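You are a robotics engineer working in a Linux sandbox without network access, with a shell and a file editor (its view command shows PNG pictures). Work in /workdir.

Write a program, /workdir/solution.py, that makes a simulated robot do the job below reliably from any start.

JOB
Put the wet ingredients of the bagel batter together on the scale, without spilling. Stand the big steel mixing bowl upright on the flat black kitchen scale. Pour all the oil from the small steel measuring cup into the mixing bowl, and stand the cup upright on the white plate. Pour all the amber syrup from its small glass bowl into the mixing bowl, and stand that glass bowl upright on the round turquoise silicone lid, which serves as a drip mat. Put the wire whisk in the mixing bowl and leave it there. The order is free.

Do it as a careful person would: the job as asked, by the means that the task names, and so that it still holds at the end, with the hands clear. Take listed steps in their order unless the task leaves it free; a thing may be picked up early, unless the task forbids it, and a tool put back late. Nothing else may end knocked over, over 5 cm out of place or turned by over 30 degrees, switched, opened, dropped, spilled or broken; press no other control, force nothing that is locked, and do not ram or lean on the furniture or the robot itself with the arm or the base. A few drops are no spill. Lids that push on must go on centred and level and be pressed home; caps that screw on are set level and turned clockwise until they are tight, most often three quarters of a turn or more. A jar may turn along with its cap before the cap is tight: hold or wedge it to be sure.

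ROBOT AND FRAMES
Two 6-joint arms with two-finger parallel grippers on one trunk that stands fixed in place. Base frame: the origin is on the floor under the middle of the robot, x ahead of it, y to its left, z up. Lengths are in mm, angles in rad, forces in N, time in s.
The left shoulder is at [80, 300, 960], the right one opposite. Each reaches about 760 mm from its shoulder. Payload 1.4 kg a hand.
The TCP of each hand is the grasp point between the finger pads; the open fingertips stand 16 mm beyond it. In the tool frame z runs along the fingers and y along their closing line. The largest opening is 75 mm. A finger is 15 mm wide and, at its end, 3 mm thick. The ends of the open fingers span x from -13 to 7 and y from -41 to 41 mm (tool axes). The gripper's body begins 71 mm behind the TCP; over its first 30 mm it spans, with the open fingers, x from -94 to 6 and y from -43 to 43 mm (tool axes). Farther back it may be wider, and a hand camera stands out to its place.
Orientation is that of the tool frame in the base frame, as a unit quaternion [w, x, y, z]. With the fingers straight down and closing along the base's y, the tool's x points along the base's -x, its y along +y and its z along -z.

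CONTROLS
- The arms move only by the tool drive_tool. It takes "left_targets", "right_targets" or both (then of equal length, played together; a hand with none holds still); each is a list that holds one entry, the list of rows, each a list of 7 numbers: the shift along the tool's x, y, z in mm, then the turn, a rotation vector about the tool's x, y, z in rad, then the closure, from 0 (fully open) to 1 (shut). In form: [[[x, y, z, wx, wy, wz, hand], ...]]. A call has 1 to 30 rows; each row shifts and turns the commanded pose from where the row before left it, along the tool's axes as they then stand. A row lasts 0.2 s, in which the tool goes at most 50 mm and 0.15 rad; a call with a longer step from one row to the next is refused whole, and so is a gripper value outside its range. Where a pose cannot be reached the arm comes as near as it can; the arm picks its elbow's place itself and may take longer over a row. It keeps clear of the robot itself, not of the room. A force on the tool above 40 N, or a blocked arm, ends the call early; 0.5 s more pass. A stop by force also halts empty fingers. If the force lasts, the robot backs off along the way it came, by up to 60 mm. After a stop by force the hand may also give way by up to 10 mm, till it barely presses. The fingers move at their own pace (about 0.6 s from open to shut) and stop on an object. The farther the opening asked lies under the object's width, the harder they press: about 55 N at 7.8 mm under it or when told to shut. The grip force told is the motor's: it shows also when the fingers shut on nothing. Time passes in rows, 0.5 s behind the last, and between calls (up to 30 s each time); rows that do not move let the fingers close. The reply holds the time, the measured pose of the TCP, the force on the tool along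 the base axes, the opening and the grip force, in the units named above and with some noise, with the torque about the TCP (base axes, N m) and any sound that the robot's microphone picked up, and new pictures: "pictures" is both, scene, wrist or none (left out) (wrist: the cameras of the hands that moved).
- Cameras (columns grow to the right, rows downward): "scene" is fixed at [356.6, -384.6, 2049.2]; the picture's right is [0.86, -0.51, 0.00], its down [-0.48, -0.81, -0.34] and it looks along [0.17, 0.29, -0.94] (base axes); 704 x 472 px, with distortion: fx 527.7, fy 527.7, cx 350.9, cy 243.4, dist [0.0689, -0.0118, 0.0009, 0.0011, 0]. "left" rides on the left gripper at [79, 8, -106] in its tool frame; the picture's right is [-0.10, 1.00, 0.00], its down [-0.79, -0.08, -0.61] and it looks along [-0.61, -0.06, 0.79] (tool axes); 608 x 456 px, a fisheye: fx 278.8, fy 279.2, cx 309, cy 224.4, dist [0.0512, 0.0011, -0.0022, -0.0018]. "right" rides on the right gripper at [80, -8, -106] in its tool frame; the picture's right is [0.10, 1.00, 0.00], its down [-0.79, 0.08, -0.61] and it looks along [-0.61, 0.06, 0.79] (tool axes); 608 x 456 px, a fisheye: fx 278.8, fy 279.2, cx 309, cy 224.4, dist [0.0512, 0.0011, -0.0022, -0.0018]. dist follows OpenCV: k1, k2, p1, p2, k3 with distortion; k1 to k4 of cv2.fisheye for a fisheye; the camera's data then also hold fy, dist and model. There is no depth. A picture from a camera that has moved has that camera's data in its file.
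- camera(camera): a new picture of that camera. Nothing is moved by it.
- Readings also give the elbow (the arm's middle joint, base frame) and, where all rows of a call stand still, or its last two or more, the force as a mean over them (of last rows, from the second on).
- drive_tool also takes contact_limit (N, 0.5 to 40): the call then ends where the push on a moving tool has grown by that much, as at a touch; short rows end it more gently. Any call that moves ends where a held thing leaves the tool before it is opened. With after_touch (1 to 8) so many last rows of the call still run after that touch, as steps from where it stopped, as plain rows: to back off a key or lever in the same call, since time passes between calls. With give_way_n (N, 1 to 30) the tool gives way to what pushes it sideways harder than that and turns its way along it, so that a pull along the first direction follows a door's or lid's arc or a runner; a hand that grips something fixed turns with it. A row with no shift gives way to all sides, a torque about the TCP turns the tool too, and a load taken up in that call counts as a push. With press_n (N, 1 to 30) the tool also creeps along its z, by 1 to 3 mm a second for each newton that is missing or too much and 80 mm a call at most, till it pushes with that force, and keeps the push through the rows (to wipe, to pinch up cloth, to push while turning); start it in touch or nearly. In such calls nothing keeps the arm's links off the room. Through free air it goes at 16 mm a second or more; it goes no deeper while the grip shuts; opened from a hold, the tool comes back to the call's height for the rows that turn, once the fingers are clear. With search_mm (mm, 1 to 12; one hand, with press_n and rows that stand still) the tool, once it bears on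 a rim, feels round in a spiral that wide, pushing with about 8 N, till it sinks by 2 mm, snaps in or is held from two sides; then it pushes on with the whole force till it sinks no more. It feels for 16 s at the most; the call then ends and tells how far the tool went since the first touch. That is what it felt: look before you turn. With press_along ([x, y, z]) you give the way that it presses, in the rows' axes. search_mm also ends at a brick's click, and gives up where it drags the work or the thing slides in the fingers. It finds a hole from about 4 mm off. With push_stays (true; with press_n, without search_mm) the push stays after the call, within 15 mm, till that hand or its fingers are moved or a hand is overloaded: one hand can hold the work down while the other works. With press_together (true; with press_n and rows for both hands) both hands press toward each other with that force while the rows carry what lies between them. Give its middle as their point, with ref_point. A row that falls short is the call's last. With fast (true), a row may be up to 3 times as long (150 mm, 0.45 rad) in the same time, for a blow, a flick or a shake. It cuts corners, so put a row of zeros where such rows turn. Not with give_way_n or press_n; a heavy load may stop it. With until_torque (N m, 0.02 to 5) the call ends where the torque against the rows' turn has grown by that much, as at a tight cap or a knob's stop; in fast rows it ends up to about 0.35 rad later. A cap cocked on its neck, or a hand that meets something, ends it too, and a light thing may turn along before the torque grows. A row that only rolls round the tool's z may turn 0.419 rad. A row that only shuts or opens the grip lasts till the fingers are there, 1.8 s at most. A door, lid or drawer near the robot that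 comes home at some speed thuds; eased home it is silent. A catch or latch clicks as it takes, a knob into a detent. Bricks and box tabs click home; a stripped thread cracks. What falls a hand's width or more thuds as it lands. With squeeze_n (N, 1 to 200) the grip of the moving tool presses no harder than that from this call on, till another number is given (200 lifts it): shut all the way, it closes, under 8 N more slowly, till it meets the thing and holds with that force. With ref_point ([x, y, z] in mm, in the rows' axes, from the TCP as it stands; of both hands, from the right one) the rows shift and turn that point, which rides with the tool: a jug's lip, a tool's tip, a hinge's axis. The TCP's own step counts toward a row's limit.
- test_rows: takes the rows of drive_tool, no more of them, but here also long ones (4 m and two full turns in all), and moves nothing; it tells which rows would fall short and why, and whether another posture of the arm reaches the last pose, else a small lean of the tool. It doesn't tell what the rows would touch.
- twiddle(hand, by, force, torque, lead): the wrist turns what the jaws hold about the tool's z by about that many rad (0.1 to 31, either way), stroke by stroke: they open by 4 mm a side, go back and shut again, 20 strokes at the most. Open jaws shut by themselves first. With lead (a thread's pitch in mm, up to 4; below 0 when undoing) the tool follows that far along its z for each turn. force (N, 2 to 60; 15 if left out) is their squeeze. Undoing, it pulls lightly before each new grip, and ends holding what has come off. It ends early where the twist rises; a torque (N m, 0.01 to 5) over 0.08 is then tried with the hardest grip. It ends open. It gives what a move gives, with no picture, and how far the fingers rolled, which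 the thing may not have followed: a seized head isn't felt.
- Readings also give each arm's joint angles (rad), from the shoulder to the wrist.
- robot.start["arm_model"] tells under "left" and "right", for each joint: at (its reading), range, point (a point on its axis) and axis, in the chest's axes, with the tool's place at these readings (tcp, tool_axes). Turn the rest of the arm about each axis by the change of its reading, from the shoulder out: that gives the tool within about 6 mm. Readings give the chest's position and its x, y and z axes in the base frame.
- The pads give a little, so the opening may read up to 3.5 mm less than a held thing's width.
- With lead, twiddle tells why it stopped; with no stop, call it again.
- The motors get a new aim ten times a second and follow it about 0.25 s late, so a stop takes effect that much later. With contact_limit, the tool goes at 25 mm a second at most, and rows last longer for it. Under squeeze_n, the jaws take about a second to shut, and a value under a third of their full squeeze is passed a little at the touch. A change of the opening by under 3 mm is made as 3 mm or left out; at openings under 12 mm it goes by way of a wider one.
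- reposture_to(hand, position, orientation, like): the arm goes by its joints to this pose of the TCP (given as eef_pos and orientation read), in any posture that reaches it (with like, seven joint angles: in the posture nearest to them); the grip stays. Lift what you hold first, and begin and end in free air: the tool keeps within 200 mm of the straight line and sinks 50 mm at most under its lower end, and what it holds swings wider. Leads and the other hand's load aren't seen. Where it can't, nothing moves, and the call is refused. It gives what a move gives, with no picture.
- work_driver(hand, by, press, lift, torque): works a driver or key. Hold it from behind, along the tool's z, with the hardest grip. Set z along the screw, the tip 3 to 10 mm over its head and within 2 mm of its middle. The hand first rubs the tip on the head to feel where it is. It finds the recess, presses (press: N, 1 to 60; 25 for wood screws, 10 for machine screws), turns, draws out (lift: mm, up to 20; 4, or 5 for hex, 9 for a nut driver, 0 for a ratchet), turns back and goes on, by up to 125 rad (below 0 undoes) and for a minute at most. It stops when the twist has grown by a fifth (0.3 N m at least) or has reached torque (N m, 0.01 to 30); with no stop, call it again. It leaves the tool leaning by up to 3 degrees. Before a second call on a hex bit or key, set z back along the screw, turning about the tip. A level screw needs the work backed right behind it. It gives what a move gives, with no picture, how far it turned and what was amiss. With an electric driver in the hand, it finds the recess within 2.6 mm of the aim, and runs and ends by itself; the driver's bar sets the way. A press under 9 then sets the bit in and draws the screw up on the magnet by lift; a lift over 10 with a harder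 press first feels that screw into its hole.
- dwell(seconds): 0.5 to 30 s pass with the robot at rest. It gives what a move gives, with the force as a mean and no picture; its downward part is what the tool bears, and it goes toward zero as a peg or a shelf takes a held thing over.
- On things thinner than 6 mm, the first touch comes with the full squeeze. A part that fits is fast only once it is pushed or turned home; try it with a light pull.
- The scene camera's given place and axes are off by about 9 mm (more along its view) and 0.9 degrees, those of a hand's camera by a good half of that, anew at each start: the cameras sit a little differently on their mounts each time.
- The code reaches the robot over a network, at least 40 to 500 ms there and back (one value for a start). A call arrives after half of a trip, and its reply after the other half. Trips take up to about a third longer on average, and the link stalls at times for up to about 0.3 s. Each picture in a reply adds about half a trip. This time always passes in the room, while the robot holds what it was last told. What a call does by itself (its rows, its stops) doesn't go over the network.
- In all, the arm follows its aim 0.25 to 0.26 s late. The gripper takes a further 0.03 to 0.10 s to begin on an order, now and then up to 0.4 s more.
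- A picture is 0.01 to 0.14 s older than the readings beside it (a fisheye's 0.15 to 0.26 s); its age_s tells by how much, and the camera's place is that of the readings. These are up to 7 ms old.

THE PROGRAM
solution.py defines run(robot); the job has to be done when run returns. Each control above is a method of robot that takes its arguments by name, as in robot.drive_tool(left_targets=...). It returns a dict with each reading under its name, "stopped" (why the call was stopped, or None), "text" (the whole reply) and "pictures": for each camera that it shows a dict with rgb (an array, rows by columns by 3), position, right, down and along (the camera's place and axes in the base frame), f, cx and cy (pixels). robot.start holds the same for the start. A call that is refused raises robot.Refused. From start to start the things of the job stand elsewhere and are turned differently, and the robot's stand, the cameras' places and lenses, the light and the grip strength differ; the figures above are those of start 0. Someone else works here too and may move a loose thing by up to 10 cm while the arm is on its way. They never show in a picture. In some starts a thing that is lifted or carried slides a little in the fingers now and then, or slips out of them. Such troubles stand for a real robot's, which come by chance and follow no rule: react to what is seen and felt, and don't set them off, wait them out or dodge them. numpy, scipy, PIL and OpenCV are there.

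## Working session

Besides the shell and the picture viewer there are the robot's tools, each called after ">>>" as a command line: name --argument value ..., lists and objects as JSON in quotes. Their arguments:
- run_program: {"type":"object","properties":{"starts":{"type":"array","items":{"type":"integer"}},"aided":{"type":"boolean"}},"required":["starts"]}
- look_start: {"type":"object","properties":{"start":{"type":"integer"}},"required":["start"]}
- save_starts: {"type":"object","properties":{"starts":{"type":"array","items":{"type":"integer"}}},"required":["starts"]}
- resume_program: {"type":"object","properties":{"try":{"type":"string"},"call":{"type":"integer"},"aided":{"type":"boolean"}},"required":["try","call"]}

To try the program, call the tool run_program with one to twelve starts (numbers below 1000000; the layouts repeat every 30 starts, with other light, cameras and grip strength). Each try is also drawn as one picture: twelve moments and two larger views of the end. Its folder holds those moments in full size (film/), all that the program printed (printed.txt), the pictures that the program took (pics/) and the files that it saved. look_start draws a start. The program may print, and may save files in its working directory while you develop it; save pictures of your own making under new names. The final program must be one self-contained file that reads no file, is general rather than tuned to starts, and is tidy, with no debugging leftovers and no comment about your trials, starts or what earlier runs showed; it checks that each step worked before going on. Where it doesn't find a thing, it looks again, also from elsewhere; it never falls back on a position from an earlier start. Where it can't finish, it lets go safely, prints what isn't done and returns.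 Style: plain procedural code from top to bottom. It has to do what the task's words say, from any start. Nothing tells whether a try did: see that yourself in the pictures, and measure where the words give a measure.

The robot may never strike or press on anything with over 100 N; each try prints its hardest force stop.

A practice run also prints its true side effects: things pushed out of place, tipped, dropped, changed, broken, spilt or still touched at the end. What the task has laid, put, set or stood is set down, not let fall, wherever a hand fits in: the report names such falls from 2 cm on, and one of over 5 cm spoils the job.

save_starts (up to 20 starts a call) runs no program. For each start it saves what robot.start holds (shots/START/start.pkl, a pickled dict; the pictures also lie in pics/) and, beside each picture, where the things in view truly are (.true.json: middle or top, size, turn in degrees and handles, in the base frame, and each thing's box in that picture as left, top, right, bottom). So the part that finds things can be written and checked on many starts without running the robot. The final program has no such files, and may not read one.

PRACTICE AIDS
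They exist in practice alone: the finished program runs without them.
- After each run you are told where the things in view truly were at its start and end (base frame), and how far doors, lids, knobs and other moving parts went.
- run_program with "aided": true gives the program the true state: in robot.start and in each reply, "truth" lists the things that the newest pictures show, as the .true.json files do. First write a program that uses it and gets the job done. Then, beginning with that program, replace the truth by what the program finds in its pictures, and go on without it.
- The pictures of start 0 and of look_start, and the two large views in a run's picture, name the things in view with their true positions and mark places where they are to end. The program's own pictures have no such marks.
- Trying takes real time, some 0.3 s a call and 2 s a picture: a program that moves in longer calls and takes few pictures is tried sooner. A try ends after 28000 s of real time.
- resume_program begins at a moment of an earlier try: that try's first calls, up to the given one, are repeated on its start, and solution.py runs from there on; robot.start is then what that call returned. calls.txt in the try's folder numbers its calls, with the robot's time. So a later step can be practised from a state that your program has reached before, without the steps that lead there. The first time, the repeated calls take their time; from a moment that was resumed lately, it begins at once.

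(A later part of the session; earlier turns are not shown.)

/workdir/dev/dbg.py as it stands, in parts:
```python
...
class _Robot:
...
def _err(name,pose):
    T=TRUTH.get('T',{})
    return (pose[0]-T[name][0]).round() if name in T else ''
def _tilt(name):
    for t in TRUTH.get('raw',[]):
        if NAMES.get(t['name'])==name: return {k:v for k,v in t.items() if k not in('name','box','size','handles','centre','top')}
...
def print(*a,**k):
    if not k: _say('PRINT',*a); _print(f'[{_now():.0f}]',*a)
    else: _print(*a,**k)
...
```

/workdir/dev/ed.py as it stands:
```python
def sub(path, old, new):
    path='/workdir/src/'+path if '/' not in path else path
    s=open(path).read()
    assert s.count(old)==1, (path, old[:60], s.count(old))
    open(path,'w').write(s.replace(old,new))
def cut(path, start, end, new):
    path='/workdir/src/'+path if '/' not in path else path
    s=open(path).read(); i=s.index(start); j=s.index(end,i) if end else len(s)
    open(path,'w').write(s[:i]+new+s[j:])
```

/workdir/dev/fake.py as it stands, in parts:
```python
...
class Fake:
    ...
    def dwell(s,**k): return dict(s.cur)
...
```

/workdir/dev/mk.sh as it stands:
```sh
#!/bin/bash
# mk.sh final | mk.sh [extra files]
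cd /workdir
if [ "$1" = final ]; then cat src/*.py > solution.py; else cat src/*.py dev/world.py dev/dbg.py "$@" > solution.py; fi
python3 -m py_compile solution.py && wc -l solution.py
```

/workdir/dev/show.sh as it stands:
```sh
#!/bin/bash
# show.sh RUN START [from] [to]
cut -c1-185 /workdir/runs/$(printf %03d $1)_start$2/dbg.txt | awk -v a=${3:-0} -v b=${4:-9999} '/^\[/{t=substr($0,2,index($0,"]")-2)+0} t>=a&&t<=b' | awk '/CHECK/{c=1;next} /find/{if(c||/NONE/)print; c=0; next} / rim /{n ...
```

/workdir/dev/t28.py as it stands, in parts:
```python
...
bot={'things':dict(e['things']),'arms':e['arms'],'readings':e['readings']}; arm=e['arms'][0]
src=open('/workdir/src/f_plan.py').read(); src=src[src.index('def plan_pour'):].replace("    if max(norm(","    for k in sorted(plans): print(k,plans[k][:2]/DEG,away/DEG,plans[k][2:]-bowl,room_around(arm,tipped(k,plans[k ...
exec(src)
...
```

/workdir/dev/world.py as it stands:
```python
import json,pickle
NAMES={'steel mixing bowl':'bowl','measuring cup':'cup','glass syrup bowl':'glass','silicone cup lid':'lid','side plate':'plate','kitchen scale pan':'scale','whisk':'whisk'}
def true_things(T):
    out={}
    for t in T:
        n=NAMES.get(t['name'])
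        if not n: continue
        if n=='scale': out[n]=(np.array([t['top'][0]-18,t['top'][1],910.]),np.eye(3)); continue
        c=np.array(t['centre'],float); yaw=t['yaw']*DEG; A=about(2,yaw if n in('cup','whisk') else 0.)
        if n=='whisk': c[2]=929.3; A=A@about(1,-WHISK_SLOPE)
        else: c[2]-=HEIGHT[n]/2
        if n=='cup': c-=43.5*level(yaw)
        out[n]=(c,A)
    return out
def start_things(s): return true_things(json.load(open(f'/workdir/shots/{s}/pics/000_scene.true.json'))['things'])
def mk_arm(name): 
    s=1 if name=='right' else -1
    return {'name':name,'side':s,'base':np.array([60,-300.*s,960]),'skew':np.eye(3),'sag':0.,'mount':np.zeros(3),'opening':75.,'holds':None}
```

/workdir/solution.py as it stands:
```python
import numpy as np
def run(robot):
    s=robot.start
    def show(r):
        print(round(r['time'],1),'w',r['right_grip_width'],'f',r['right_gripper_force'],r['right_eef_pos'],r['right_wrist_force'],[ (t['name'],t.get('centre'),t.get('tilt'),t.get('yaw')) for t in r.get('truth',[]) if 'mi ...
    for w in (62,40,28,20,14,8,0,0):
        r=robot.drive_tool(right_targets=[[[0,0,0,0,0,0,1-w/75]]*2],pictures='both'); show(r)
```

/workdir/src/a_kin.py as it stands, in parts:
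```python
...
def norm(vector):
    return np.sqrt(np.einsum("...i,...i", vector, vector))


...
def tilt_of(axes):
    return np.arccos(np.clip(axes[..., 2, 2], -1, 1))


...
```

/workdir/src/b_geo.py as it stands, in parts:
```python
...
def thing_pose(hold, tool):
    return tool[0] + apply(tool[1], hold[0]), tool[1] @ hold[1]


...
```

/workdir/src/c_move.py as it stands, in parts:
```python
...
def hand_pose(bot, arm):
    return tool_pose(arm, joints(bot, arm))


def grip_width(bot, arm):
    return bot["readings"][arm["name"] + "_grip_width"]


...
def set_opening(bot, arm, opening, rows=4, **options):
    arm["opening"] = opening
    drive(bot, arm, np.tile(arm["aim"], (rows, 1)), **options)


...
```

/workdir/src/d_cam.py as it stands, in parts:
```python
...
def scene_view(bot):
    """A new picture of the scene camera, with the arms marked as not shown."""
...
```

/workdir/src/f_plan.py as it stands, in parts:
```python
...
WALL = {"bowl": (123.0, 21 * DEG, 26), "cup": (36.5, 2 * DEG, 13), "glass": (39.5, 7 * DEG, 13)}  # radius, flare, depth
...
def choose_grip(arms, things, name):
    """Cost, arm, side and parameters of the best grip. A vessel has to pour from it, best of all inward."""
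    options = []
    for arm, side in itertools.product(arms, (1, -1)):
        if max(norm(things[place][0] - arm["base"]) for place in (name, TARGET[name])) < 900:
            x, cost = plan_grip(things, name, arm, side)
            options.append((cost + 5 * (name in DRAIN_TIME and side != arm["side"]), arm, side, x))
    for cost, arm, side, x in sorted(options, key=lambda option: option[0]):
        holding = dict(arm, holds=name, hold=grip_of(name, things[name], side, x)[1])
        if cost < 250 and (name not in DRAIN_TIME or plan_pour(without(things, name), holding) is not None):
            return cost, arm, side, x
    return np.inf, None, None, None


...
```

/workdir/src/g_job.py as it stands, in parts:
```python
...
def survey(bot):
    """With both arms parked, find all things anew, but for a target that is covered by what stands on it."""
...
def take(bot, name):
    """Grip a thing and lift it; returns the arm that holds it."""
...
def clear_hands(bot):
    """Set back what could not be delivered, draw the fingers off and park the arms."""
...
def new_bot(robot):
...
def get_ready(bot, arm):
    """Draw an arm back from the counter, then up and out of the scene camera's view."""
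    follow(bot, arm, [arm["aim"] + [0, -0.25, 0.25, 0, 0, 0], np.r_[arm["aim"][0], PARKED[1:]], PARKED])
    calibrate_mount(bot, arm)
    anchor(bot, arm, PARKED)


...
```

View /workdir/dev/m0.png

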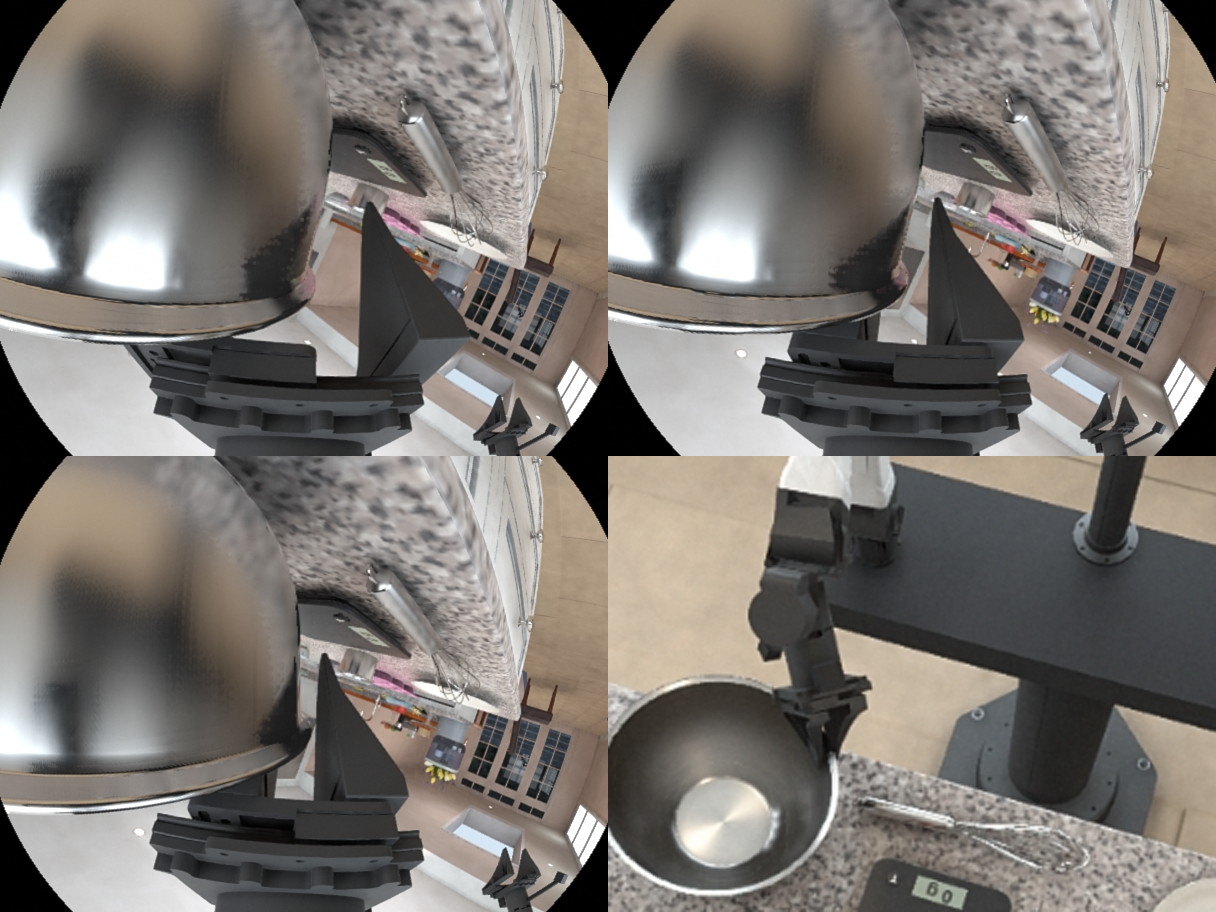

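```bash
cd /workdir; cat > dev/e6.py <<'E'

def run(robot):
    robot=_Robot(robot); bot=new_bot(robot)
    for arm in bot['arms']: get_ready(bot,arm)
    for flare,depth in ((30,26),(38,26),(30,20),(8,20)):
        WALL['bowl']=(123.0,flare*DEG,depth)
        try:
            survey(bot)
            arm=take(bot,'bowl')
            robot.dwell(seconds=1); set_opening(bot,arm,0,1); scene_view(bot)
            p=thing_pose(arm['hold'],hand_pose(bot,arm))
            print('RES',flare,depth,'side',np.sign(arm['hold'][0][1]),'w',grip_width(bot,arm),'bel-true',_err('bowl',p),f'bel tilt {tilt_of(p[1])/DEG:.0f}',_tilt('bowl'))
        except Setback as e: print('RES',flare,depth,e)
        try: clear_hands(bot)
        except Setback as e: print(e)
E
dev/mk.sh dev/e6.py
```

```text
1443 solution.py
```

>>> run_program --starts '[4,9,11,10,7]' --aided true

```text
start 4: the program ran to its end; ended at 281 s after 153 calls; force stops 0; side effects: none; picture: runs/021_start4/film.png
truly, at the start (base frame, mm): steel mixing bowl middle [510.0, -220.0, 972.0], turned -90.0 degrees; kitchen scale pan top [628.0, 40.0, 928.0], turned -90.0 degrees; measuring cup middle [732.0, 260.0, 936.0], turned 0.0 degrees; side plate middle [480.0, 415.0, 920.0], turned -82.0 degrees; glass syrup bowl middle [788.0, -106.0, 935.0], turned 5.0 degrees; silicone cup lid middle [715.0, -274.0, 920.0], turned -8.0 degrees; whisk middle [440.0, 50.0, 937.0], turned 90.0 degrees; baking unit top drawer middle [609.0, 350.0, 723.0], slid to 0.0 (shut 0.0, open 380.0); bowl cupboard drawer middle [609.0, -275.0, 734.0], slid to 0.0 (shut 0.0, open 380.0); kitchen scale tare button middle [524.0, -15.0, 929.0], slid to -0.0 (shut 0.0, open 2.0); kitchen scale middle [610.0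, 40.0, 919.0], turned -90.0 degrees
truly, at the end (base frame, mm): steel mixing bowl middle [594.0, -268.0, 973.0], turned -55.0 degrees; kitchen scale pan top [628.0, 40.0, 928.0], turned -90.0 degrees; measuring cup middle [732.0, 260.0, 936.0], turned 0.0 degrees; side plate middle [480.0, 415.0, 920.0], turned -82.0 degrees; glass syrup bowl middle [788.0, -106.0, 935.0], turned 5.0 degrees; silicone cup lid middle [718.0, -274.0, 920.0], turned -9.0 degrees; whisk middle [440.0, 50.0, 937.0], turned 90.0 degrees
truly, parts that move: baking unit top drawer slides from 0 (shut) to 380 (open) mm: 0 at the start, 0 to 0 on the way, 0 at the end; bowl cupboard drawer slides from 0 (shut) to 380 (open) mm: 0 at the start, 0 to 0 on the way, 0 at the end; kitchen scale tare button slides from 0 (shut) to 2 (open) mm: -0 at the start, -0 to -0 on the way, -0 at the end
[60] RES 30 26 side -1.0 w 12.9 bel-true [-27.   9. -42.] bel tilt 4 {'yaw': -85.0, 'tilt': 17, 'foot_top_z': [953.0, 1176.0]}
[123] RES 38 26 side -1.0 w 5.9 bel-true [-13.  33. -25.] bel tilt 9 {'yaw': -84.0, 'tilt': 8, 'foot_top_z': [928.0, 1099.0]}
[193] RES 30 20 side -1.0 w 6.2 bel-true [-14.   5.  -7.] bel tilt 5 {'yaw': -58.0, 'tilt': 5, 'foot_top_z': [944.0, 1099.0]}
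[255] RES 8 20 side -1.0 w 5.9 bel-true [  7. -15.  29.] bel tilt 3 {'yaw': -56.0, 'tilt': 16, 'foot_top_z': [904.0, 1098.0]}

start 9: the program ran to its end; ended at 317 s after 140 calls; force stops 0; side effects: mixing bowl is still touched; picture: runs/021_start9/film.png
truly, at the start (base frame, mm): steel mixing bowl middle [510.0, -220.0, 972.0], turned -90.0 degrees; kitchen scale pan top [628.0, 40.0, 928.0], turned -90.0 degrees; measuring cup middle [732.0, 260.0, 936.0], turned 0.0 degrees; side plate middle [497.0, 361.0, 920.0], turned -176.0 degrees; glass syrup bowl middle [799.0, -87.0, 935.0], turned 68.0 degrees; silicone cup lid middle [723.0, -293.0, 920.0], turned -178.0 degrees; whisk middle [440.0, 50.0, 937.0], turned 90.0 degrees; baking unit top drawer middle [609.0, 350.0, 723.0], slid to 0.0 (shut 0.0, open 380.0); bowl cupboard drawer middle [609.0, -275.0, 734.0], slid to 0.0 (shut 0.0, open 380.0); kitchen scale tare button middle [524.0, -15.0, 929.0], slid to -0.0 (shut 0.0, open 2.0); kitchen scale middle [610.0, 40.0, 919.0], turned -90.0 degrees
truly, at the end (base frame, mm): steel mixing bowl middle [565.0, -221.0, 979.0], turned -90.0 degrees; kitchen scale pan top [628.0, 40.0, 928.0], turned -90.0 degrees; measuring cup middle [732.0, 260.0, 936.0], turned 0.0 degrees; side plate middle [497.0, 361.0, 920.0], turned -176.0 degrees; glass syrup bowl middle [799.0, -87.0, 935.0], turned 68.0 degrees; silicone cup lid middle [723.0, -293.0, 920.0], turned -178.0 degrees; whisk middle [440.0, 50.0, 937.0], turned 90.0 degrees; bowl cupboard drawer middle [609.0, -275.0, 734.0], slid to 0.0 (shut 0.0, open 380.0); egg middle [870.0, -292.0, 936.0], turned 167.0 degrees; kitchen scale tare button middle [524.0,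 -15.0, 929.0], slid to -0.0 (shut 0.0, open 2.0); egg bowl middle [885.0, -290.0, 935.0], turned -90.0 degrees; egg middle [917.0, -292.0, 936.0], turned 167.0 degrees; kitchen scale middle [610.0, 40.0, 919.0], turned -90.0 degrees; lid middle [910.0, -115.0, 1004.0], turned -90.0 degrees; seed mix jar middle [910.0, -115.0, 959.0], turned -90.0 degrees
truly, parts that move: baking unit top drawer slides from 0 (shut) to 380 (open) mm: 0 at the start, 0 to 0 on the way, 0 at the end; bowl cupboard drawer slides from 0 (shut) to 380 (open) mm: 0 at the start, 0 to 0 on the way, 0 at the end; kitchen scale tare button slides from 0 (shut) to 2 (open) mm: -0 at the start, -0 to -0 on the way, -0 at the end
[71] RES 30 26 side -1.0 w 6.0 bel-true [-6. 10. -7.] bel tilt 6 {'yaw': -79.0, 'tilt': 5, 'foot_top_z': [929.0, 1083.0]}
[147] RES 38 26 side 1.0 w 12.6 bel-true [-21. -21. -66.] bel tilt 4 {'yaw': -86.0, 'tilt': 26, 'foot_top_z': [949.0, 1217.0]}
[219] RES 30 20 side -1.0 w 6.0 bel-true [-13.   8. -16.] bel tilt 6 {'yaw': -91.0, 'tilt': 3, 'foot_top_z': [957.0, 1096.0]}
[295] RES 8 20 side 1.0 w 7.8 bel-true [-6. 16. 28.] bel tilt 2 {'yaw': -88.0, 'tilt': 16, 'foot_top_z': [907.0, 1100.0]}
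[317] the right arm did not get through

start 11: the program ran to its end; ended at 257 s after 135 calls; force stops 0; side effects: none; picture: runs/021_start11/film.png
truly, at the start (base frame, mm): steel mixing bowl middle [510.0, -320.0, 972.0], turned -90.0 degrees; kitchen scale pan top [628.0, -60.0, 928.0], turned -90.0 degrees; measuring cup middle [732.0, 160.0, 936.0], turned 0.0 degrees; side plate middle [507.0, 274.0, 920.0], turned 69.0 degrees; glass syrup bowl middle [796.0, -171.0, 935.0], turned 33.0 degrees; silicone cup lid middle [712.0, -359.0, 920.0], turned 92.0 degrees; whisk middle [440.0, -50.0, 937.0], turned 90.0 degrees; baking unit top drawer middle [609.0, 250.0, 723.0], slid to 0.0 (shut 0.0, open 380.0)
truly, at the end (base frame, mm): steel mixing bowl middle [513.0, -384.0, 972.0], turned -88.0 degrees; kitchen scale pan top [628.0, -60.0, 928.0], turned -90.0 degrees; measuring cup middle [732.0, 160.0, 936.0], turned 0.0 degrees; side plate middle [507.0, 274.0, 920.0], turned 69.0 degrees; glass syrup bowl middle [796.0, -171.0, 935.0], turned 33.0 degrees; silicone cup lid middle [712.0, -359.0, 920.0], turned 92.0 degrees; whisk middle [440.0, -50.0, 937.0], turned 90.0 degrees
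truly, parts that move: baking unit top drawer slides from 0 (shut) to 380 (open) mm: 0 at the start, 0 to 0 on the way, 0 at the end; kitchen scale tare button slides from 0 (shut) to 2 (open) mm: -0 at the start, -0 to -0 on the way, -0 at the end; bowl cupboard drawer slides from 0 (shut) to 380 (open) mm: 0 at the start, 0 to 0 on the way, 0 at the end
[61] RES 30 26 side -1.0 w 6.0 bel-true [ -2.  19. -15.] bel tilt 3 {'yaw': -94.0, 'tilt': 7, 'foot_top_z': [963.0, 1127.0]}
[126] RES 38 26 side -1.0 w 5.0 bel-true [ 3. 27.  2.] bel tilt 5 {'yaw': -90.0, 'tilt': 2, 'foot_top_z': [961.0, 1099.0]}
[182] RES 30 20 the fingers missed the bowl
[228] RES 8 20 side -1.0 w 7.0 bel-true [ -3. -16.  28.] bel tilt 2 {'yaw': -90.0, 'tilt': 15, 'foot_top_z': [908.0, 1100.0]}

start 10: the program ran to its end; ended at 299 s after 140 calls; force stops 0; side effects: mixing bowl is still touched; picture: runs/021_start10/film.png
truly, at the start (base frame, mm): steel mixing bowl middle [510.0, -420.0, 972.0], turned -90.0 degrees; kitchen scale pan top [628.0, -160.0, 928.0], turned -90.0 degrees; measuring cup middle [732.0, 60.0, 936.0], turned 0.0 degrees; side plate middle [458.0, 202.0, 920.0], turned -83.0 degrees; glass syrup bowl middle [808.0, -283.0, 935.0], turned -8.0 degrees; silicone cup lid middle [713.0, -436.0, 920.0], turned 94.0 degrees; whisk middle [440.0, -150.0, 937.0], turned 90.0 degrees; baking unit top drawer middle [609.0, 150.0, 723.0], slid to 0.0 (shut 0.0, open 380.0); bowl cupboard drawer middle [609.0, -475.0, 734.0], slid to 0.0 (shut 0.0, open 380.0)
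truly, at the end (base frame, mm): steel mixing bowl middle [552.0, -436.0, 974.0], turned -88.0 degrees; kitchen scale pan top [628.0, -160.0, 928.0], turned -90.0 degrees; measuring cup middle [732.0, 60.0, 936.0], turned 0.0 degrees; side plate middle [458.0, 202.0, 920.0], turned -83.0 degrees; glass syrup bowl middle [808.0, -283.0, 935.0], turned -8.0 degrees; silicone cup lid middle [713.0, -436.0, 920.0], turned 94.0 degrees; whisk middle [440.0, -150.0, 937.0], turned 90.0 degrees; kitchen scale tare button middle [524.0, -215.0, 929.0], slid to -0.0 (shut 0.0, open 2.0); egg middle [870.0, -492.0, 936.0], turned 167.0 degrees; egg bowl middle [885.0, -490.0, 935.0], turned -90.0 degrees; kitchen scale middle [610.0, -160.0, 919.0], turned -90.0 degrees; egg middle [917.0, -492.0, 936.0], turned 167.0 degrees
truly, parts that move: baking unit top drawer slides from 0 (shut) to 380 (open) mm: 0 at the start, 0 to 0 on the way, 0 at the end; bowl cupboard drawer slides from 0 (shut) to 380 (open) mm: 0 at the start, 0 to 0 on the way, 0 at the end; kitchen scale tare button slides from 0 (shut) to 2 (open) mm: -0 at the start, -0 to -0 on the way, -0 at the end
[68] RES 30 26 side 1.0 w 6.0 bel-true [ -9. -10. -17.] bel tilt 3 {'yaw': -90.0, 'tilt': 7, 'foot_top_z': [961.0, 1129.0]}
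[136] RES 38 26 side -1.0 w 6.5 bel-true [ -6.  21. -28.] bel tilt 3 {'yaw': -87.0, 'tilt': 12, 'foot_top_z': [966.0, 1144.0]}
[204] RES 30 20 side 1.0 w 6.6 bel-true [-4. -9. -4.] bel tilt 3 {'yaw': -89.0, 'tilt': 3, 'foot_top_z': [965.0, 1108.0]}
[271] RES 8 20 side 1.0 w 6.5 bel-true [ 4. 19. 27.] bel tilt 3 {'yaw': -86.0, 'tilt': 16, 'foot_top_z': [890.0, 1109.0]}
[299] the right arm did not get through

start 7: the program ran to its end; ended at 234 s after 101 calls; force stops 0; side effects: mixing bowl is still touched; picture: runs/021_start7/film.png
truly, at the start (base frame, mm): steel mixing bowl middle [510.0, -320.0, 972.0], turned -90.0 degrees; kitchen scale pan top [628.0, -60.0, 928.0], turned -90.0 degrees; measuring cup middle [732.0, 160.0, 936.0], turned 0.0 degrees; side plate middle [491.0, 325.0, 920.0], turned -32.0 degrees; glass syrup bowl middle [801.0, -219.0, 935.0], turned -14.0 degrees; silicone cup lid middle [720.0, -350.0, 920.0], turned -90.0 degrees; whisk middle [412.0, -18.0, 937.0], turned 93.0 degrees; baking unit top drawer middle [609.0, 250.0, 723.0], slid to 0.0 (shut 0.0, open 380.0)
truly, at the end (base frame, mm): steel mixing bowl middle [495.0, -343.0, 989.0], turned -95.0 degrees; kitchen scale pan top [628.0, -60.0, 928.0], turned -90.0 degrees; measuring cup middle [732.0, 160.0, 936.0], turned 0.0 degrees; side plate middle [491.0, 325.0, 920.0], turned -32.0 degrees; glass syrup bowl middle [801.0, -219.0, 935.0], turned -14.0 degrees; silicone cup lid middle [720.0, -350.0, 920.0], turned -90.0 degrees; whisk middle [412.0, -18.0, 937.0], turned 93.0 degrees; kitchen scale tare button middle [524.0, -115.0, 929.0], slid to -0.0 (shut 0.0, open 2.0); bowl cupboard drawer middle [609.0, -375.0, 734.0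], slid to 0.0 (shut 0.0, open 380.0); egg middle [870.0, -392.0, 936.0], turned 167.0 degrees; kitchen scale middle [610.0, -60.0, 919.0], turned -90.0 degrees; egg bowl middle [885.0, -390.0, 935.0], turned -90.0 degrees
truly, parts that move: baking unit top drawer slides from 0 (shut) to 380 (open) mm: 0 at the start, 0 to 0 on the way, 0 at the end; kitchen scale tare button slides from 0 (shut) to 2 (open) mm: -0 at the start, -0 to -0 on the way, -0 at the end; bowl cupboard drawer slides from 0 (shut) to 380 (open) mm: 0 at the start, 0 to 0 on the way, 0 at the end
[67] RES 30 26 side 1.0 w 6.0 bel-true [  0. -11. -17.] bel tilt 3 {'yaw': -94.0, 'tilt': 5, 'foot_top_z': [975.0, 1124.0]}
[138] RES 38 26 side -1.0 w 14.2 bel-true [-18.  29. -63.] bel tilt 9 {'yaw': -84.0, 'tilt': 24, 'foot_top_z': [929.0, 1165.0]}
[144] the left arm did not get through
[162] RES 30 20 the bowl has been moved
[162] no free way for the left arm
[207] RES 8 20 side 1.0 w 6.2 bel-true [-5. 39. 49.] bel tilt 1 {'yaw': -95.0, 'tilt': 26, 'foot_top_z': [875.0, 1103.0]}
[234] no free way for the right arm
```

```bash
cd /workdir; dev/show.sh 21 11 140 200; echo; dev/show.sh 21 7 67 170 | cut -c1-260; echo;  dev/show.sh 21 9 290 320;  grep -h ANCHOR -A12 runs/021_start9/dbg.txt runs/021_start7/dbg.txt | cut -c1-300 | head -60
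```

```text
[143.7]   ** TRUE MOVE bowl [ -7. -15. -58.] to [ 503. -365.  910.] {'yaw': -92.0, 'tilt': 0, : [910.0, 1035.0]}
[143.7] TAKE bowl call 75
[143.7] GRIP bowl 0.0 right 1 [37. 32. -0.  0.]
[158.9]   find radi bowl match 0.76 edge 0.67 at [ 500. -357.  910.] err [-3.  8.  0.] moved [-0. -0.  0.]
[160.1]   sight bowl 0.55 shift [-0. -3.  0.] skew [ 1.8 -0.5  0.7] sag 9.9 err [-3.  5.  0.]
[167.6]   settle 1 calls, off [-0.3  0.2 -0.2] 0.2 deg
[167.6]   find radi bowl match 0.70 edge 0.62 at [ 500. -359.  910.] err [-3.  6.  0.] moved [-0.  1.  0.]
[171.5]   settle 3 calls, off [ 0.7 -0.1  1.6] 0.3 deg
[178.3]   lower 6 calls, left -4.2 lag 19.7
[180.3] LET_GO right call 92
[182.2] PRINT RES 30 20 the fingers missed the bowl
[188.6]   ** TRUE MOVE bowl [ -1. -11.   0.] to [ 502. -376.  910.] {'yaw': -90.0, 'tilt': 0, : [910.0, 1035.0]}
[188.6] TAKE bowl call 97
[188.6] GRIP bowl 0.0 right -1 [-42.  33.  -0.  -0.]

[ 71.6]   settle 2 calls, off [-0.6  0.7 -1.6] 0.5 deg
[ 72.9]   settle 1 calls, off [1.3 0.9 2.4] 0.8 deg
[ 79.8]   lower 5 calls, left -3.5 lag -15.1
[ 79.8] LET_GO right call 39
[ 88.9]   ** TRUE MOVE bowl [  9.  13. -77.] to [ 521. -297.  910.] {'yaw': -93.0, 'tilt': 0, : [910.0, 1035.0]}
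[ 88.9] TAKE bowl call 44
[ 88.9] GRIP bowl 0.0 left -1 [-92.  33.   0.   0.]
[107.0]   find radi bowl match 0.79 edge 0.69 at [ 529. -288.  910.] err [8. 9. 0.] moved [ 0. -0.  0.]
[108.7]   sight bowl 0.50 shift [-10. -10.   0.] skew [-1.7 -0.4 -0.9] sag 4.8 err [-2. -1.  0.]
[116.2]   settle 1 calls, off [-1.2  0.2 -0.8] 0.5 deg
[116.2]   find radi bowl match 0.81 edge 0.68 at [ 519. -298.  910.] err [-2. -1.  0.] moved [-0. -0.  0.]
[123.3]   settle 5 calls, off [ 0.3 -0.8 -1.1] 0.2 deg
[129.4]   lower 4 calls, left -4.7 lag 5.3
[137.6] PRINT RES 38 26 side -1.0 w 14.2 bel-true [-18.  29. -63.] bel tilt 9 {'yaw': -84.0, 'tilt': 24, : [929.0, 1165.0]}
[139.8] STOPPED drive_tool stopped in row 8 (left hand): the arm was blocked; the commanded pose is now the measured one
[142.8]   ANCHOR aim [ 48.  44.  48.  11. 107.  53.] read [ 48.  47.  50.  23. 109.  48.] time: 142.8
left_eef_pos: [519.6, -173.0, 1019.1]
left_orientation: [0.435, -0.084, 0.855, -0.268]
left_wrist_force: [0.6, -0.7, -0.6]
left_ft_torque: [0.29, -0.09, 0.03]
left_grip_width: 14.2
left_gripper_force: 59.3
left_joint angles: [0.836, 0.827, 0.0, 0.873, 0.4, 1.904, 0.84]
left_elbow: [204.1, 140.9, 1138.9]
right_eef_pos: [254.5, -481.0, 1222.3]
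right_orientation: [0.466, 0.318, 0.806, -0.182]
right_wrist_force: [0.5, -0.6, -0.3]
right_ft_torque: [0.0, 0.01, 0.0]
right_grip_width: 62.0
right_gripper_force: 0.0
right_joint angles: [-0.752, -0.449, 0.0, 1.449, 1.094, 1.567, 0.002]
right_elbow: [-9.0, -235.9, 1198.0]
left joints allow a turn about the tool's z of: [2.967, -1.047]
chest position: [0.1, 0.1, 960.0]
chest axes: [[1.0, 0.0, -0.0001], [0.0, 1.0, 0.0], [0.0001, 0.0, 1.0]]
stops so far: 1
stopped in row 8 (left hand): the arm was blocked; the commanded pose is now the meas
[143.8] PRINT the left arm did not get through
[143.8] TAKE bowl call 69
[143.8] GRIP bowl 0.0 left -1 [-97.  33.  -0.  -0.]
[162.1]   find radi bowl match 0.83 edge 0.69 at [ 495. -311.  910.] err [-1. -1.  0.] moved [ -3. -31.   0.]
[162.1] PRINT RES 30 20 the bowl has been moved
[162.1] PRINT no free way for the left arm
[162.1] TAKE bowl call 73
[162.1] GRIP bowl 0.0 right 1 [86. 32.  0. -0.]

[294.9] PRINT RES 8 20 side 1.0 w 7.8 bel-true [-6. 16. 28.] bel tilt 2 {'yaw': -88.0, 'tilt': 16, : [907.0, 1100.0]}
[300.2]   settle 2 calls, off [-0.9  2.   1. ] 0.8 deg
[313.3]   settle 9 calls, off [ 2.7 -1.3  3.9] 1.1 deg
[315.4]   ANCHOR aim [-7. 16. 96. 24. 77. -4.] read [-8. 12. 94. 16. 76.  0.] time: 315.4
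left_eef_pos: [253.8, 479.9, 1221.6]
left_orientation: [0.463, -0.318, 0.807, 0.181]
left_wrist_force: [0.0, 0.2, 0.2]
left_ft_torque: [-0.02, -0.02, 0.01]
left_grip_width: 62.1
left_gripper_force: 0.1
left_joint angles: [-0.749, -0.447, 0.0, 1.447, 1.103, 1.571, 0.003]
left_elbow: [-9.1, 236.0, 1198.0]
right_eef_pos: [564.4, -333.3, 1044.6]
right_orientation: [0.485, 0.004, 0.872, 0.074]
right_wrist_force: [-2.3, -3.6, 10.1]
right_ft_torque: [0.98, 0.28, 0.17]
right_grip_width: 8.5
right_gripper_force: 53.5
right_joint angles: [-0.147, 0.216, 0.0, 1.635, 0.284, 1.321, 0.002]
right_elbow: [135.9, -310.9, 1218.3]
right joints allow a turn about the tool's z of: [2.094, -1.92]
chest position: [-0.3, -0.0, 960.1]
chest axes: [[1.0, 0.0, 0.0002], [0.0, 1.0, 0.0001], [-0.0002, -0.0001, 1.0]]
[316.6] PRINT the right arm did not get through
[315.4]   ANCHOR aim [-7. 16. 96. 24. 77. -4.] read [-8. 12. 94. 16. 76.  0.] time: 315.4
left_eef_pos: [253.8, 479.9, 1221.6]
left_orientation: [0.463, -0.318, 0.807, 0.181]
left_wrist_force: [0.0, 0.2, 0.2]
left_ft_torque: [-0.02, -0.02, 0.01]
left_grip_width: 62.1
left_gripper_force: 0.1
left_joint angles: [-0.749, -0.447, 0.0, 1.447, 1.103, 1.571, 0.003]
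left_elbow: [-9.1, 236.0, 1198.0]
right_eef_pos: [564.4, -333.3, 1044.6]
right_orientation: [0.485, 0.004, 0.872, 0.074]
right_wrist_force: [-2.3, -3.6, 10.1]
right_ft_torque: [0.98, 0.28, 0.17]
--
[142.8]   ANCHOR aim [ 48.  44.  48.  11. 107.  53.] read [ 48.  47.  50.  23. 109.  48.] time: 142.8
left_eef_pos: [519.6, -173.0, 1019.1]
left_orientation: [0.435, -0.084, 0.855, -0.268]
left_wrist_force: [0.6, -0.7, -0.6]
left_ft_torque: [0.29, -0.09, 0.03]
left_grip_width: 14.2
left_gripper_force: 59.3
left_joint angles: [0.836, 0.827, 0.0, 0.873, 0.4, 1.904, 0.84]
left_elbow: [204.1, 140.9, 1138.9]
right_eef_pos: [254.5, -481.0, 1222.3]
right_orientation: [0.466, 0.318, 0.806, -0.182]
right_wrist_force: [0.5, -0.6, -0.3]
right_ft_torque: [0.0, 0.01, 0.0]
```

```bash
cd /workdir; cat > dev/e6.py <<'E'

def run(robot):
    robot=_Robot(robot); bot=new_bot(robot)
    for arm in bot['arms']: get_ready(bot,arm)
    GRIP_WIDTHS['bowl']=(-1,70)
    for flare,depth in ((26,20),(26,16),(26,20),(26,16),(24,18)):
        WALL['bowl']=(123.0,flare*DEG,depth)
        try:
            survey(bot)
            arms=bot['arms']; bot['arms']=arms
            arm=take(bot,'bowl')
            robot.dwell(seconds=1); set_opening(bot,arm,0,1); scene_view(bot)
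            p=thing_pose(arm['hold'],hand_pose(bot,arm))
            print('RES',flare,depth,arm['name'],'side',np.sign(arm['hold'][0][1]),'w',grip_width(bot,arm),'bel-true',_err('bowl',p),f'bel tilt {tilt_of(p[1])/DEG:.0f}',_tilt('bowl'))
        except Setback as e: print('RES',flare,depth,e)
        try: clear_hands(bot)
        except Setback as e: print(e)
E
python3 - <<'E'
exec(open('/workdir/dev/ed.py').read())
sub('/workdir/src/f_plan.py',"options.append((cost + 5 * (name in DRAIN_TIME and side != arm[\"side\"]), arm, side, x))",
"cost += norm(things[name][0] - arm[\"base\"]) / 100 + 5 * (name in DRAIN_TIME and side != arm[\"side\"])\n            options.append((cost, arm, side, x))")
E
dev/mk.sh dev/e6.py
```

```text
1446 solution.py
```

>>> run_program --starts '[4,9,11,10,7,0]' --aided true

```text
start 4: the program ran to its end; ended at 337 s after 171 calls; force stops 0; side effects: none; picture: runs/022_start4/film.png
truly, at the start (base frame, mm): steel mixing bowl middle [510.0, -220.0, 972.0], turned -90.0 degrees; kitchen scale pan top [628.0, 40.0, 928.0], turned -90.0 degrees; measuring cup middle [732.0, 260.0, 936.0], turned 0.0 degrees; side plate middle [480.0, 415.0, 920.0], turned -82.0 degrees; glass syrup bowl middle [788.0, -106.0, 935.0], turned 5.0 degrees; silicone cup lid middle [715.0, -274.0, 920.0], turned -8.0 degrees; whisk middle [440.0, 50.0, 937.0], turned 90.0 degrees; baking unit top drawer middle [609.0, 350.0, 723.0], slid to 0.0 (shut 0.0, open 380.0); bowl cupboard drawer middle [609.0, -275.0, 734.0], slid to 0.0 (shut 0.0, open 380.0); kitchen scale tare button middle [524.0, -15.0, 929.0], slid to -0.0 (shut 0.0, open 2.0); kitchen scale middle [610.0, 40.0, 919.0], turned -90.0 degrees
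truly, at the end (base frame, mm): steel mixing bowl middle [516.0, -236.0, 972.0], turned -85.0 degrees; kitchen scale pan top [628.0, 40.0, 928.0], turned -90.0 degrees; measuring cup middle [732.0, 260.0, 936.0], turned 0.0 degrees; side plate middle [480.0, 415.0, 920.0], turned -82.0 degrees; glass syrup bowl middle [788.0, -106.0, 935.0], turned 5.0 degrees; silicone cup lid middle [715.0, -274.0, 920.0], turned -8.0 degrees; whisk middle [440.0, 50.0, 937.0], turned 90.0 degrees
truly, parts that move: baking unit top drawer slides from 0 (shut) to 380 (open) mm: 0 at the start, 0 to 0 on the way, 0 at the end; bowl cupboard drawer slides from 0 (shut) to 380 (open) mm: 0 at the start, 0 to 0 on the way, 0 at the end; kitchen scale tare button slides from 0 (shut) to 2 (open) mm: -0 at the start, -0 to -0 on the way, -0 at the end
[62] RES 26 20 right side -1.0 w 13.7 bel-true [ -9.  27. -53.] bel tilt 4 {'yaw': -79.0, 'tilt': 19, 'foot_top_z': [965.0, 1194.0]}
[129] RES 26 16 right side -1.0 w 6.7 bel-true [ 3. 13. -9.] bel tilt 4 {'yaw': -91.0, 'tilt': 1, 'foot_top_z': [977.0, 1108.0]}
[194] RES 26 20 right side 1.0 w 6.2 bel-true [ 8. -6. -8.] bel tilt 5 {'yaw': -92.0, 'tilt': 1, 'foot_top_z': [977.0, 1108.0]}
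[256] RES 26 16 right side 1.0 w 5.9 bel-true [ -1. -10.  -8.] bel tilt 4 {'yaw': -88.0, 'tilt': 2, 'foot_top_z': [959.0, 1096.0]}
[319] RES 24 18 right side -1.0 w 7.3 bel-true [-4. -2. 10.] bel tilt 4 {'yaw': -86.0, 'tilt': 7, 'foot_top_z': [928.0, 1094.0]}

start 9: the program ran to its end; ended at 405 s after 174 calls; force stops 0; side effects: none; picture: runs/022_start9/film.png
truly, at the start (base frame, mm): steel mixing bowl middle [510.0, -220.0, 972.0], turned -90.0 degrees; kitchen scale pan top [628.0, 40.0, 928.0], turned -90.0 degrees; measuring cup middle [732.0, 260.0, 936.0], turned 0.0 degrees; side plate middle [497.0, 361.0, 920.0], turned -176.0 degrees; glass syrup bowl middle [799.0, -87.0, 935.0], turned 68.0 degrees; silicone cup lid middle [723.0, -293.0, 920.0], turned -178.0 degrees; whisk middle [440.0, 50.0, 937.0], turned 90.0 degrees; baking unit top drawer middle [609.0, 350.0, 723.0], slid to 0.0 (shut 0.0, open 380.0); bowl cupboard drawer middle [609.0, -275.0, 734.0], slid to 0.0 (shut 0.0, open 380.0); kitchen scale tare button middle [524.0, -15.0, 929.0], slid to -0.0 (shut 0.0, open 2.0); kitchen scale middle [610.0, 40.0, 919.0], turned -90.0 degrees
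truly, at the end (base frame, mm): steel mixing bowl middle [514.0, -177.0, 972.0], turned -85.0 degrees; kitchen scale pan top [628.0, 40.0, 928.0], turned -90.0 degrees; measuring cup middle [732.0, 260.0, 936.0], turned 0.0 degrees; side plate middle [497.0, 361.0, 920.0], turned -176.0 degrees; glass syrup bowl middle [799.0, -87.0, 935.0], turned 68.0 degrees; silicone cup lid middle [723.0, -293.0, 920.0], turned -178.0 degrees; whisk middle [440.0, 50.0, 937.0], turned 90.0 degrees
truly, parts that move: baking unit top drawer slides from 0 (shut) to 380 (open) mm: 0 at the start, 0 to 0 on the way, 0 at the end; bowl cupboard drawer slides from 0 (shut) to 380 (open) mm: 0 at the start, 0 to 0 on the way, 0 at the end; kitchen scale tare button slides from 0 (shut) to 2 (open) mm: -0 at the start, -0 to -0 on the way, -0 at the end
[66] RES 26 20 right side 1.0 w 7.1 bel-true [-7. -6. -7.] bel tilt 3 {'yaw': -87.0, 'tilt': 1, 'foot_top_z': [967.0, 1095.0]}
[149] RES 26 16 right side -1.0 w 6.1 bel-true [ 2.  8. -4.] bel tilt 3 {'yaw': -88.0, 'tilt': 1, 'foot_top_z': [969.0, 1100.0]}
[225] RES 26 20 right side 1.0 w 6.1 bel-true [-3. -7. -8.] bel tilt 4 {'yaw': -83.0, 'tilt': 1, 'foot_top_z': [963.0, 1093.0]}
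[299] RES 26 16 right side 1.0 w 6.0 bel-true [  2. -12.  -7.] bel tilt 4 {'yaw': -88.0, 'tilt': 1, 'foot_top_z': [977.0, 1105.0]}
[382] RES 24 18 right side -1.0 w 7.0 bel-true [2. 7. 1.] bel tilt 3 {'yaw': -85.0, 'tilt': 3, 'foot_top_z': [961.0, 1104.0]}

start 11: the program ran to its end; ended at 335 s after 172 calls; force stops 0; side effects: none; picture: runs/022_start11/film.png
truly, at the start (base frame, mm): steel mixing bowl middle [510.0, -320.0, 972.0], turned -90.0 degrees; kitchen scale pan top [628.0, -60.0, 928.0], turned -90.0 degrees; measuring cup middle [732.0, 160.0, 936.0], turned 0.0 degrees; side plate middle [507.0, 274.0, 920.0], turned 69.0 degrees; glass syrup bowl middle [796.0, -171.0, 935.0], turned 33.0 degrees; silicone cup lid middle [712.0, -359.0, 920.0], turned 92.0 degrees; whisk middle [440.0, -50.0, 937.0], turned 90.0 degrees; baking unit top drawer middle [609.0, 250.0, 723.0], slid to 0.0 (shut 0.0, open 380.0)
truly, at the end (base frame, mm): steel mixing bowl middle [535.0, -306.0, 972.0], turned -90.0 degrees; kitchen scale pan top [628.0, -60.0, 928.0], turned -90.0 degrees; measuring cup middle [732.0, 160.0, 936.0], turned 0.0 degrees; side plate middle [507.0, 274.0, 920.0], turned 69.0 degrees; glass syrup bowl middle [796.0, -171.0, 935.0], turned 33.0 degrees; silicone cup lid middle [712.0, -359.0, 920.0], turned 92.0 degrees; whisk middle [440.0, -50.0, 937.0], turned 90.0 degrees
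truly, parts that move: baking unit top drawer slides from 0 (shut) to 380 (open) mm: 0 at the start, 0 to 0 on the way, 0 at the end; kitchen scale tare button slides from 0 (shut) to 2 (open) mm: -0 at the start, -0 to -0 on the way, -0 at the end; bowl cupboard drawer slides from 0 (shut) to 380 (open) mm: 0 at the start, 0 to 0 on the way, 0 at the end
[56] RES 26 20 right side 1.0 w 6.0 bel-true [-6. -8. -4.] bel tilt 5 {'yaw': -82.0, 'tilt': 4, 'foot_top_z': [946.0, 1093.0]}
[120] RES 26 16 right side -1.0 w 7.2 bel-true [-4.  7.  1.] bel tilt 5 {'yaw': -87.0, 'tilt': 4, 'foot_top_z': [940.0, 1088.0]}
[181] RES 26 20 right side -1.0 w 6.2 bel-true [-2. 10. -3.] bel tilt 5 {'yaw': -91.0, 'tilt': 2, 'foot_top_z': [952.0, 1086.0]}
[246] RES 26 16 right side 1.0 w 6.2 bel-true [ -4. -11.  -4.] bel tilt 3 {'yaw': -91.0, 'tilt': 1, 'foot_top_z': [974.0, 1102.0]}
[315] RES 24 18 right side -1.0 w 6.2 bel-true [-3.  6. -3.] bel tilt 3 {'yaw': -91.0, 'tilt': 1, 'foot_top_z': [966.0, 1096.0]}

start 10: the program ran to its end; ended at 380 s after 169 calls; force stops 0; side effects: none; picture: runs/022_start10/film.png
truly, at the start (base frame, mm): steel mixing bowl middle [510.0, -420.0, 972.0], turned -90.0 degrees; kitchen scale pan top [628.0, -160.0, 928.0], turned -90.0 degrees; measuring cup middle [732.0, 60.0, 936.0], turned 0.0 degrees; side plate middle [458.0, 202.0, 920.0], turned -83.0 degrees; glass syrup bowl middle [808.0, -283.0, 935.0], turned -8.0 degrees; silicone cup lid middle [713.0, -436.0, 920.0], turned 94.0 degrees; whisk middle [440.0, -150.0, 937.0], turned 90.0 degrees; baking unit top drawer middle [609.0, 150.0, 723.0], slid to 0.0 (shut 0.0, open 380.0); bowl cupboard drawer middle [609.0, -475.0, 734.0], slid to 0.0 (shut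 0.0, open 380.0)
truly, at the end (base frame, mm): steel mixing bowl middle [530.0, -420.0, 972.0], turned -95.0 degrees; kitchen scale pan top [628.0, -160.0, 928.0], turned -90.0 degrees; measuring cup middle [732.0, 60.0, 936.0], turned 0.0 degrees; side plate middle [458.0, 202.0, 920.0], turned -83.0 degrees; glass syrup bowl middle [808.0, -283.0, 935.0], turned -8.0 degrees; silicone cup lid middle [713.0, -436.0, 920.0], turned 94.0 degrees; whisk middle [440.0, -150.0, 937.0], turned 90.0 degrees
truly, parts that move: baking unit top drawer slides from 0 (shut) to 380 (open) mm: 0 at the start, 0 to 0 on the way, 0 at the end; bowl cupboard drawer slides from 0 (shut) to 380 (open) mm: 0 at the start, 0 to 0 on the way, 0 at the end; kitchen scale tare button slides from 0 (shut) to 2 (open) mm: -0 at the start, -0 to -0 on the way, -0 at the end
[65] RES 26 20 right side 1.0 w 6.9 bel-true [-2. -8. -1.] bel tilt 4 {'yaw': -92.0, 'tilt': 2, 'foot_top_z': [967.0, 1103.0]}
[135] RES 26 16 right side -1.0 w 6.1 bel-true [0. 6. 2.] bel tilt 4 {'yaw': -95.0, 'tilt': 3, 'foot_top_z': [944.0, 1089.0]}
[209] RES 26 20 right side -1.0 w 7.3 bel-true [ 6.  7. -6.] bel tilt 3 {'yaw': -94.0, 'tilt': 1, 'foot_top_z': [974.0, 1103.0]}
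[284] RES 26 16 right side 1.0 w 7.5 bel-true [-3.  1.  2.] bel tilt 4 {'yaw': -95.0, 'tilt': 4, 'foot_top_z': [947.0, 1094.0]}
[356] RES 24 18 right side 1.0 w 6.3 bel-true [-5.  0. -5.] bel tilt 3 {'yaw': -96.0, 'tilt': 2, 'foot_top_z': [960.0, 1095.0]}

start 7: the program ran to its end; ended at 361 s after 163 calls; force stops 0; side effects: none; picture: runs/022_start7/film.png
truly, at the start (base frame, mm): steel mixing bowl middle [510.0, -320.0, 972.0], turned -90.0 degrees; kitchen scale pan top [628.0, -60.0, 928.0], turned -90.0 degrees; measuring cup middle [732.0, 160.0, 936.0], turned 0.0 degrees; side plate middle [491.0, 325.0, 920.0], turned -32.0 degrees; glass syrup bowl middle [801.0, -219.0, 935.0], turned -14.0 degrees; silicone cup lid middle [720.0, -350.0, 920.0], turned -90.0 degrees; whisk middle [412.0, -18.0, 937.0], turned 93.0 degrees; baking unit top drawer middle [609.0, 250.0, 723.0], slid to 0.0 (shut 0.0, open 380.0)
truly, at the end (base frame, mm): steel mixing bowl middle [573.0, -328.0, 972.0], turned -83.0 degrees; kitchen scale pan top [628.0, -60.0, 928.0], turned -90.0 degrees; measuring cup middle [732.0, 160.0, 936.0], turned 0.0 degrees; side plate middle [491.0, 325.0, 920.0], turned -32.0 degrees; glass syrup bowl middle [801.0, -219.0, 935.0], turned -14.0 degrees; silicone cup lid middle [720.0, -350.0, 920.0], turned -90.0 degrees; whisk middle [412.0, -18.0, 937.0], turned 93.0 degrees
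truly, parts that move: baking unit top drawer slides from 0 (shut) to 380 (open) mm: 0 at the start, 0 to 0 on the way, 0 at the end; kitchen scale tare button slides from 0 (shut) to 2 (open) mm: -0 at the start, -0 to -0 on the way, -0 at the end; bowl cupboard drawer slides from 0 (shut) to 380 (open) mm: 0 at the start, 0 to 0 on the way, 0 at the end
[66] RES 26 20 right side -1.0 w 6.0 bel-true [ 4.  7. -2.] bel tilt 3 {'yaw': -90.0, 'tilt': 1, 'foot_top_z': [970.0, 1101.0]}
[134] RES 26 16 right side -1.0 w 6.5 bel-true [-2. -6. 11.] bel tilt 3 {'yaw': -86.0, 'tilt': 9, 'foot_top_z': [923.0, 1101.0]}
[205] RES 26 20 right side -1.0 w 5.8 bel-true [-1.  0.  1.] bel tilt 3 {'yaw': -85.0, 'tilt': 5, 'foot_top_z': [946.0, 1103.0]}
[270] RES 26 16 right side 1.0 w 7.0 bel-true [2. 3. 3.] bel tilt 4 {'yaw': -87.0, 'tilt': 7, 'foot_top_z': [935.0, 1097.0]}
[335] RES 24 18 right side -1.0 w 7.2 bel-true [ 4. -1. 12.] bel tilt 3 {'yaw': -83.0, 'tilt': 10, 'foot_top_z': [924.0, 1108.0]}

start 0: the program ran to its end; ended at 370 s after 176 calls; force stops 0; side effects: none; picture: runs/022_start0/film.png
truly, at the start (base frame, mm): steel mixing bowl middle [493.0, -361.0, 972.0], turned -171.0 degrees; kitchen scale pan top [628.0, -60.0, 928.0], turned -90.0 degrees; measuring cup middle [732.0, 160.0, 936.0], turned 0.0 degrees; side plate middle [476.0, 341.0, 920.0], turned 171.0 degrees; glass syrup bowl middle [777.0, -215.0, 935.0], turned 97.0 degrees; silicone cup lid middle [720.0, -350.0, 920.0], turned -90.0 degrees; whisk middle [420.0, 20.0, 937.0], turned -95.0 degrees; baking unit top drawer middle [609.0, 250.0, 723.0], slid to 0.0 (shut 0.0, open 380.0)
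truly, at the end (base frame, mm): steel mixing bowl middle [524.0, -394.0, 972.0], turned -171.0 degrees; kitchen scale pan top [628.0, -60.0, 928.0], turned -90.0 degrees; measuring cup middle [732.0, 160.0, 936.0], turned 0.0 degrees; side plate middle [476.0, 341.0, 920.0], turned 171.0 degrees; glass syrup bowl middle [777.0, -215.0, 935.0], turned 97.0 degrees; silicone cup lid middle [720.0, -350.0, 920.0], turned -90.0 degrees; whisk middle [420.0, 20.0, 937.0], turned -95.0 degrees
truly, parts that move: baking unit top drawer slides from 0 (shut) to 380 (open) mm: 0 at the start, 0 to 0 on the way, 0 at the end; kitchen scale tare button slides from 0 (shut) to 2 (open) mm: -0 at the start, -0 to -0 on the way, -0 at the end; bowl cupboard drawer slides from 0 (shut) to 380 (open) mm: 0 at the start, 0 to 0 on the way, 0 at the end
[67] RES 26 20 right side -1.0 w 7.1 bel-true [-8.  8. -8.] bel tilt 5 {'yaw': -174.0, 'tilt': 2, 'foot_top_z': [954.0, 1091.0]}
[138] RES 26 16 right side 1.0 w 6.3 bel-true [ 0. -8. -1.] bel tilt 4 {'yaw': -170.0, 'tilt': 3, 'foot_top_z': [946.0, 1091.0]}
[211] RES 26 20 right side 1.0 w 6.1 bel-true [  5. -10.  -1.] bel tilt 4 {'yaw': -170.0, 'tilt': 2, 'foot_top_z': [969.0, 1106.0]}
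[278] RES 26 16 right side -1.0 w 6.9 bel-true [-8.  5. -6.] bel tilt 3 {'yaw': -168.0, 'tilt': 2, 'foot_top_z': [961.0, 1099.0]}
[343] RES 24 18 right side -1.0 w 6.7 bel-true [-6.  8. -7.] bel tilt 4 {'yaw': -172.0, 'tilt': 1, 'foot_top_z': [960.0, 1091.0]}
```

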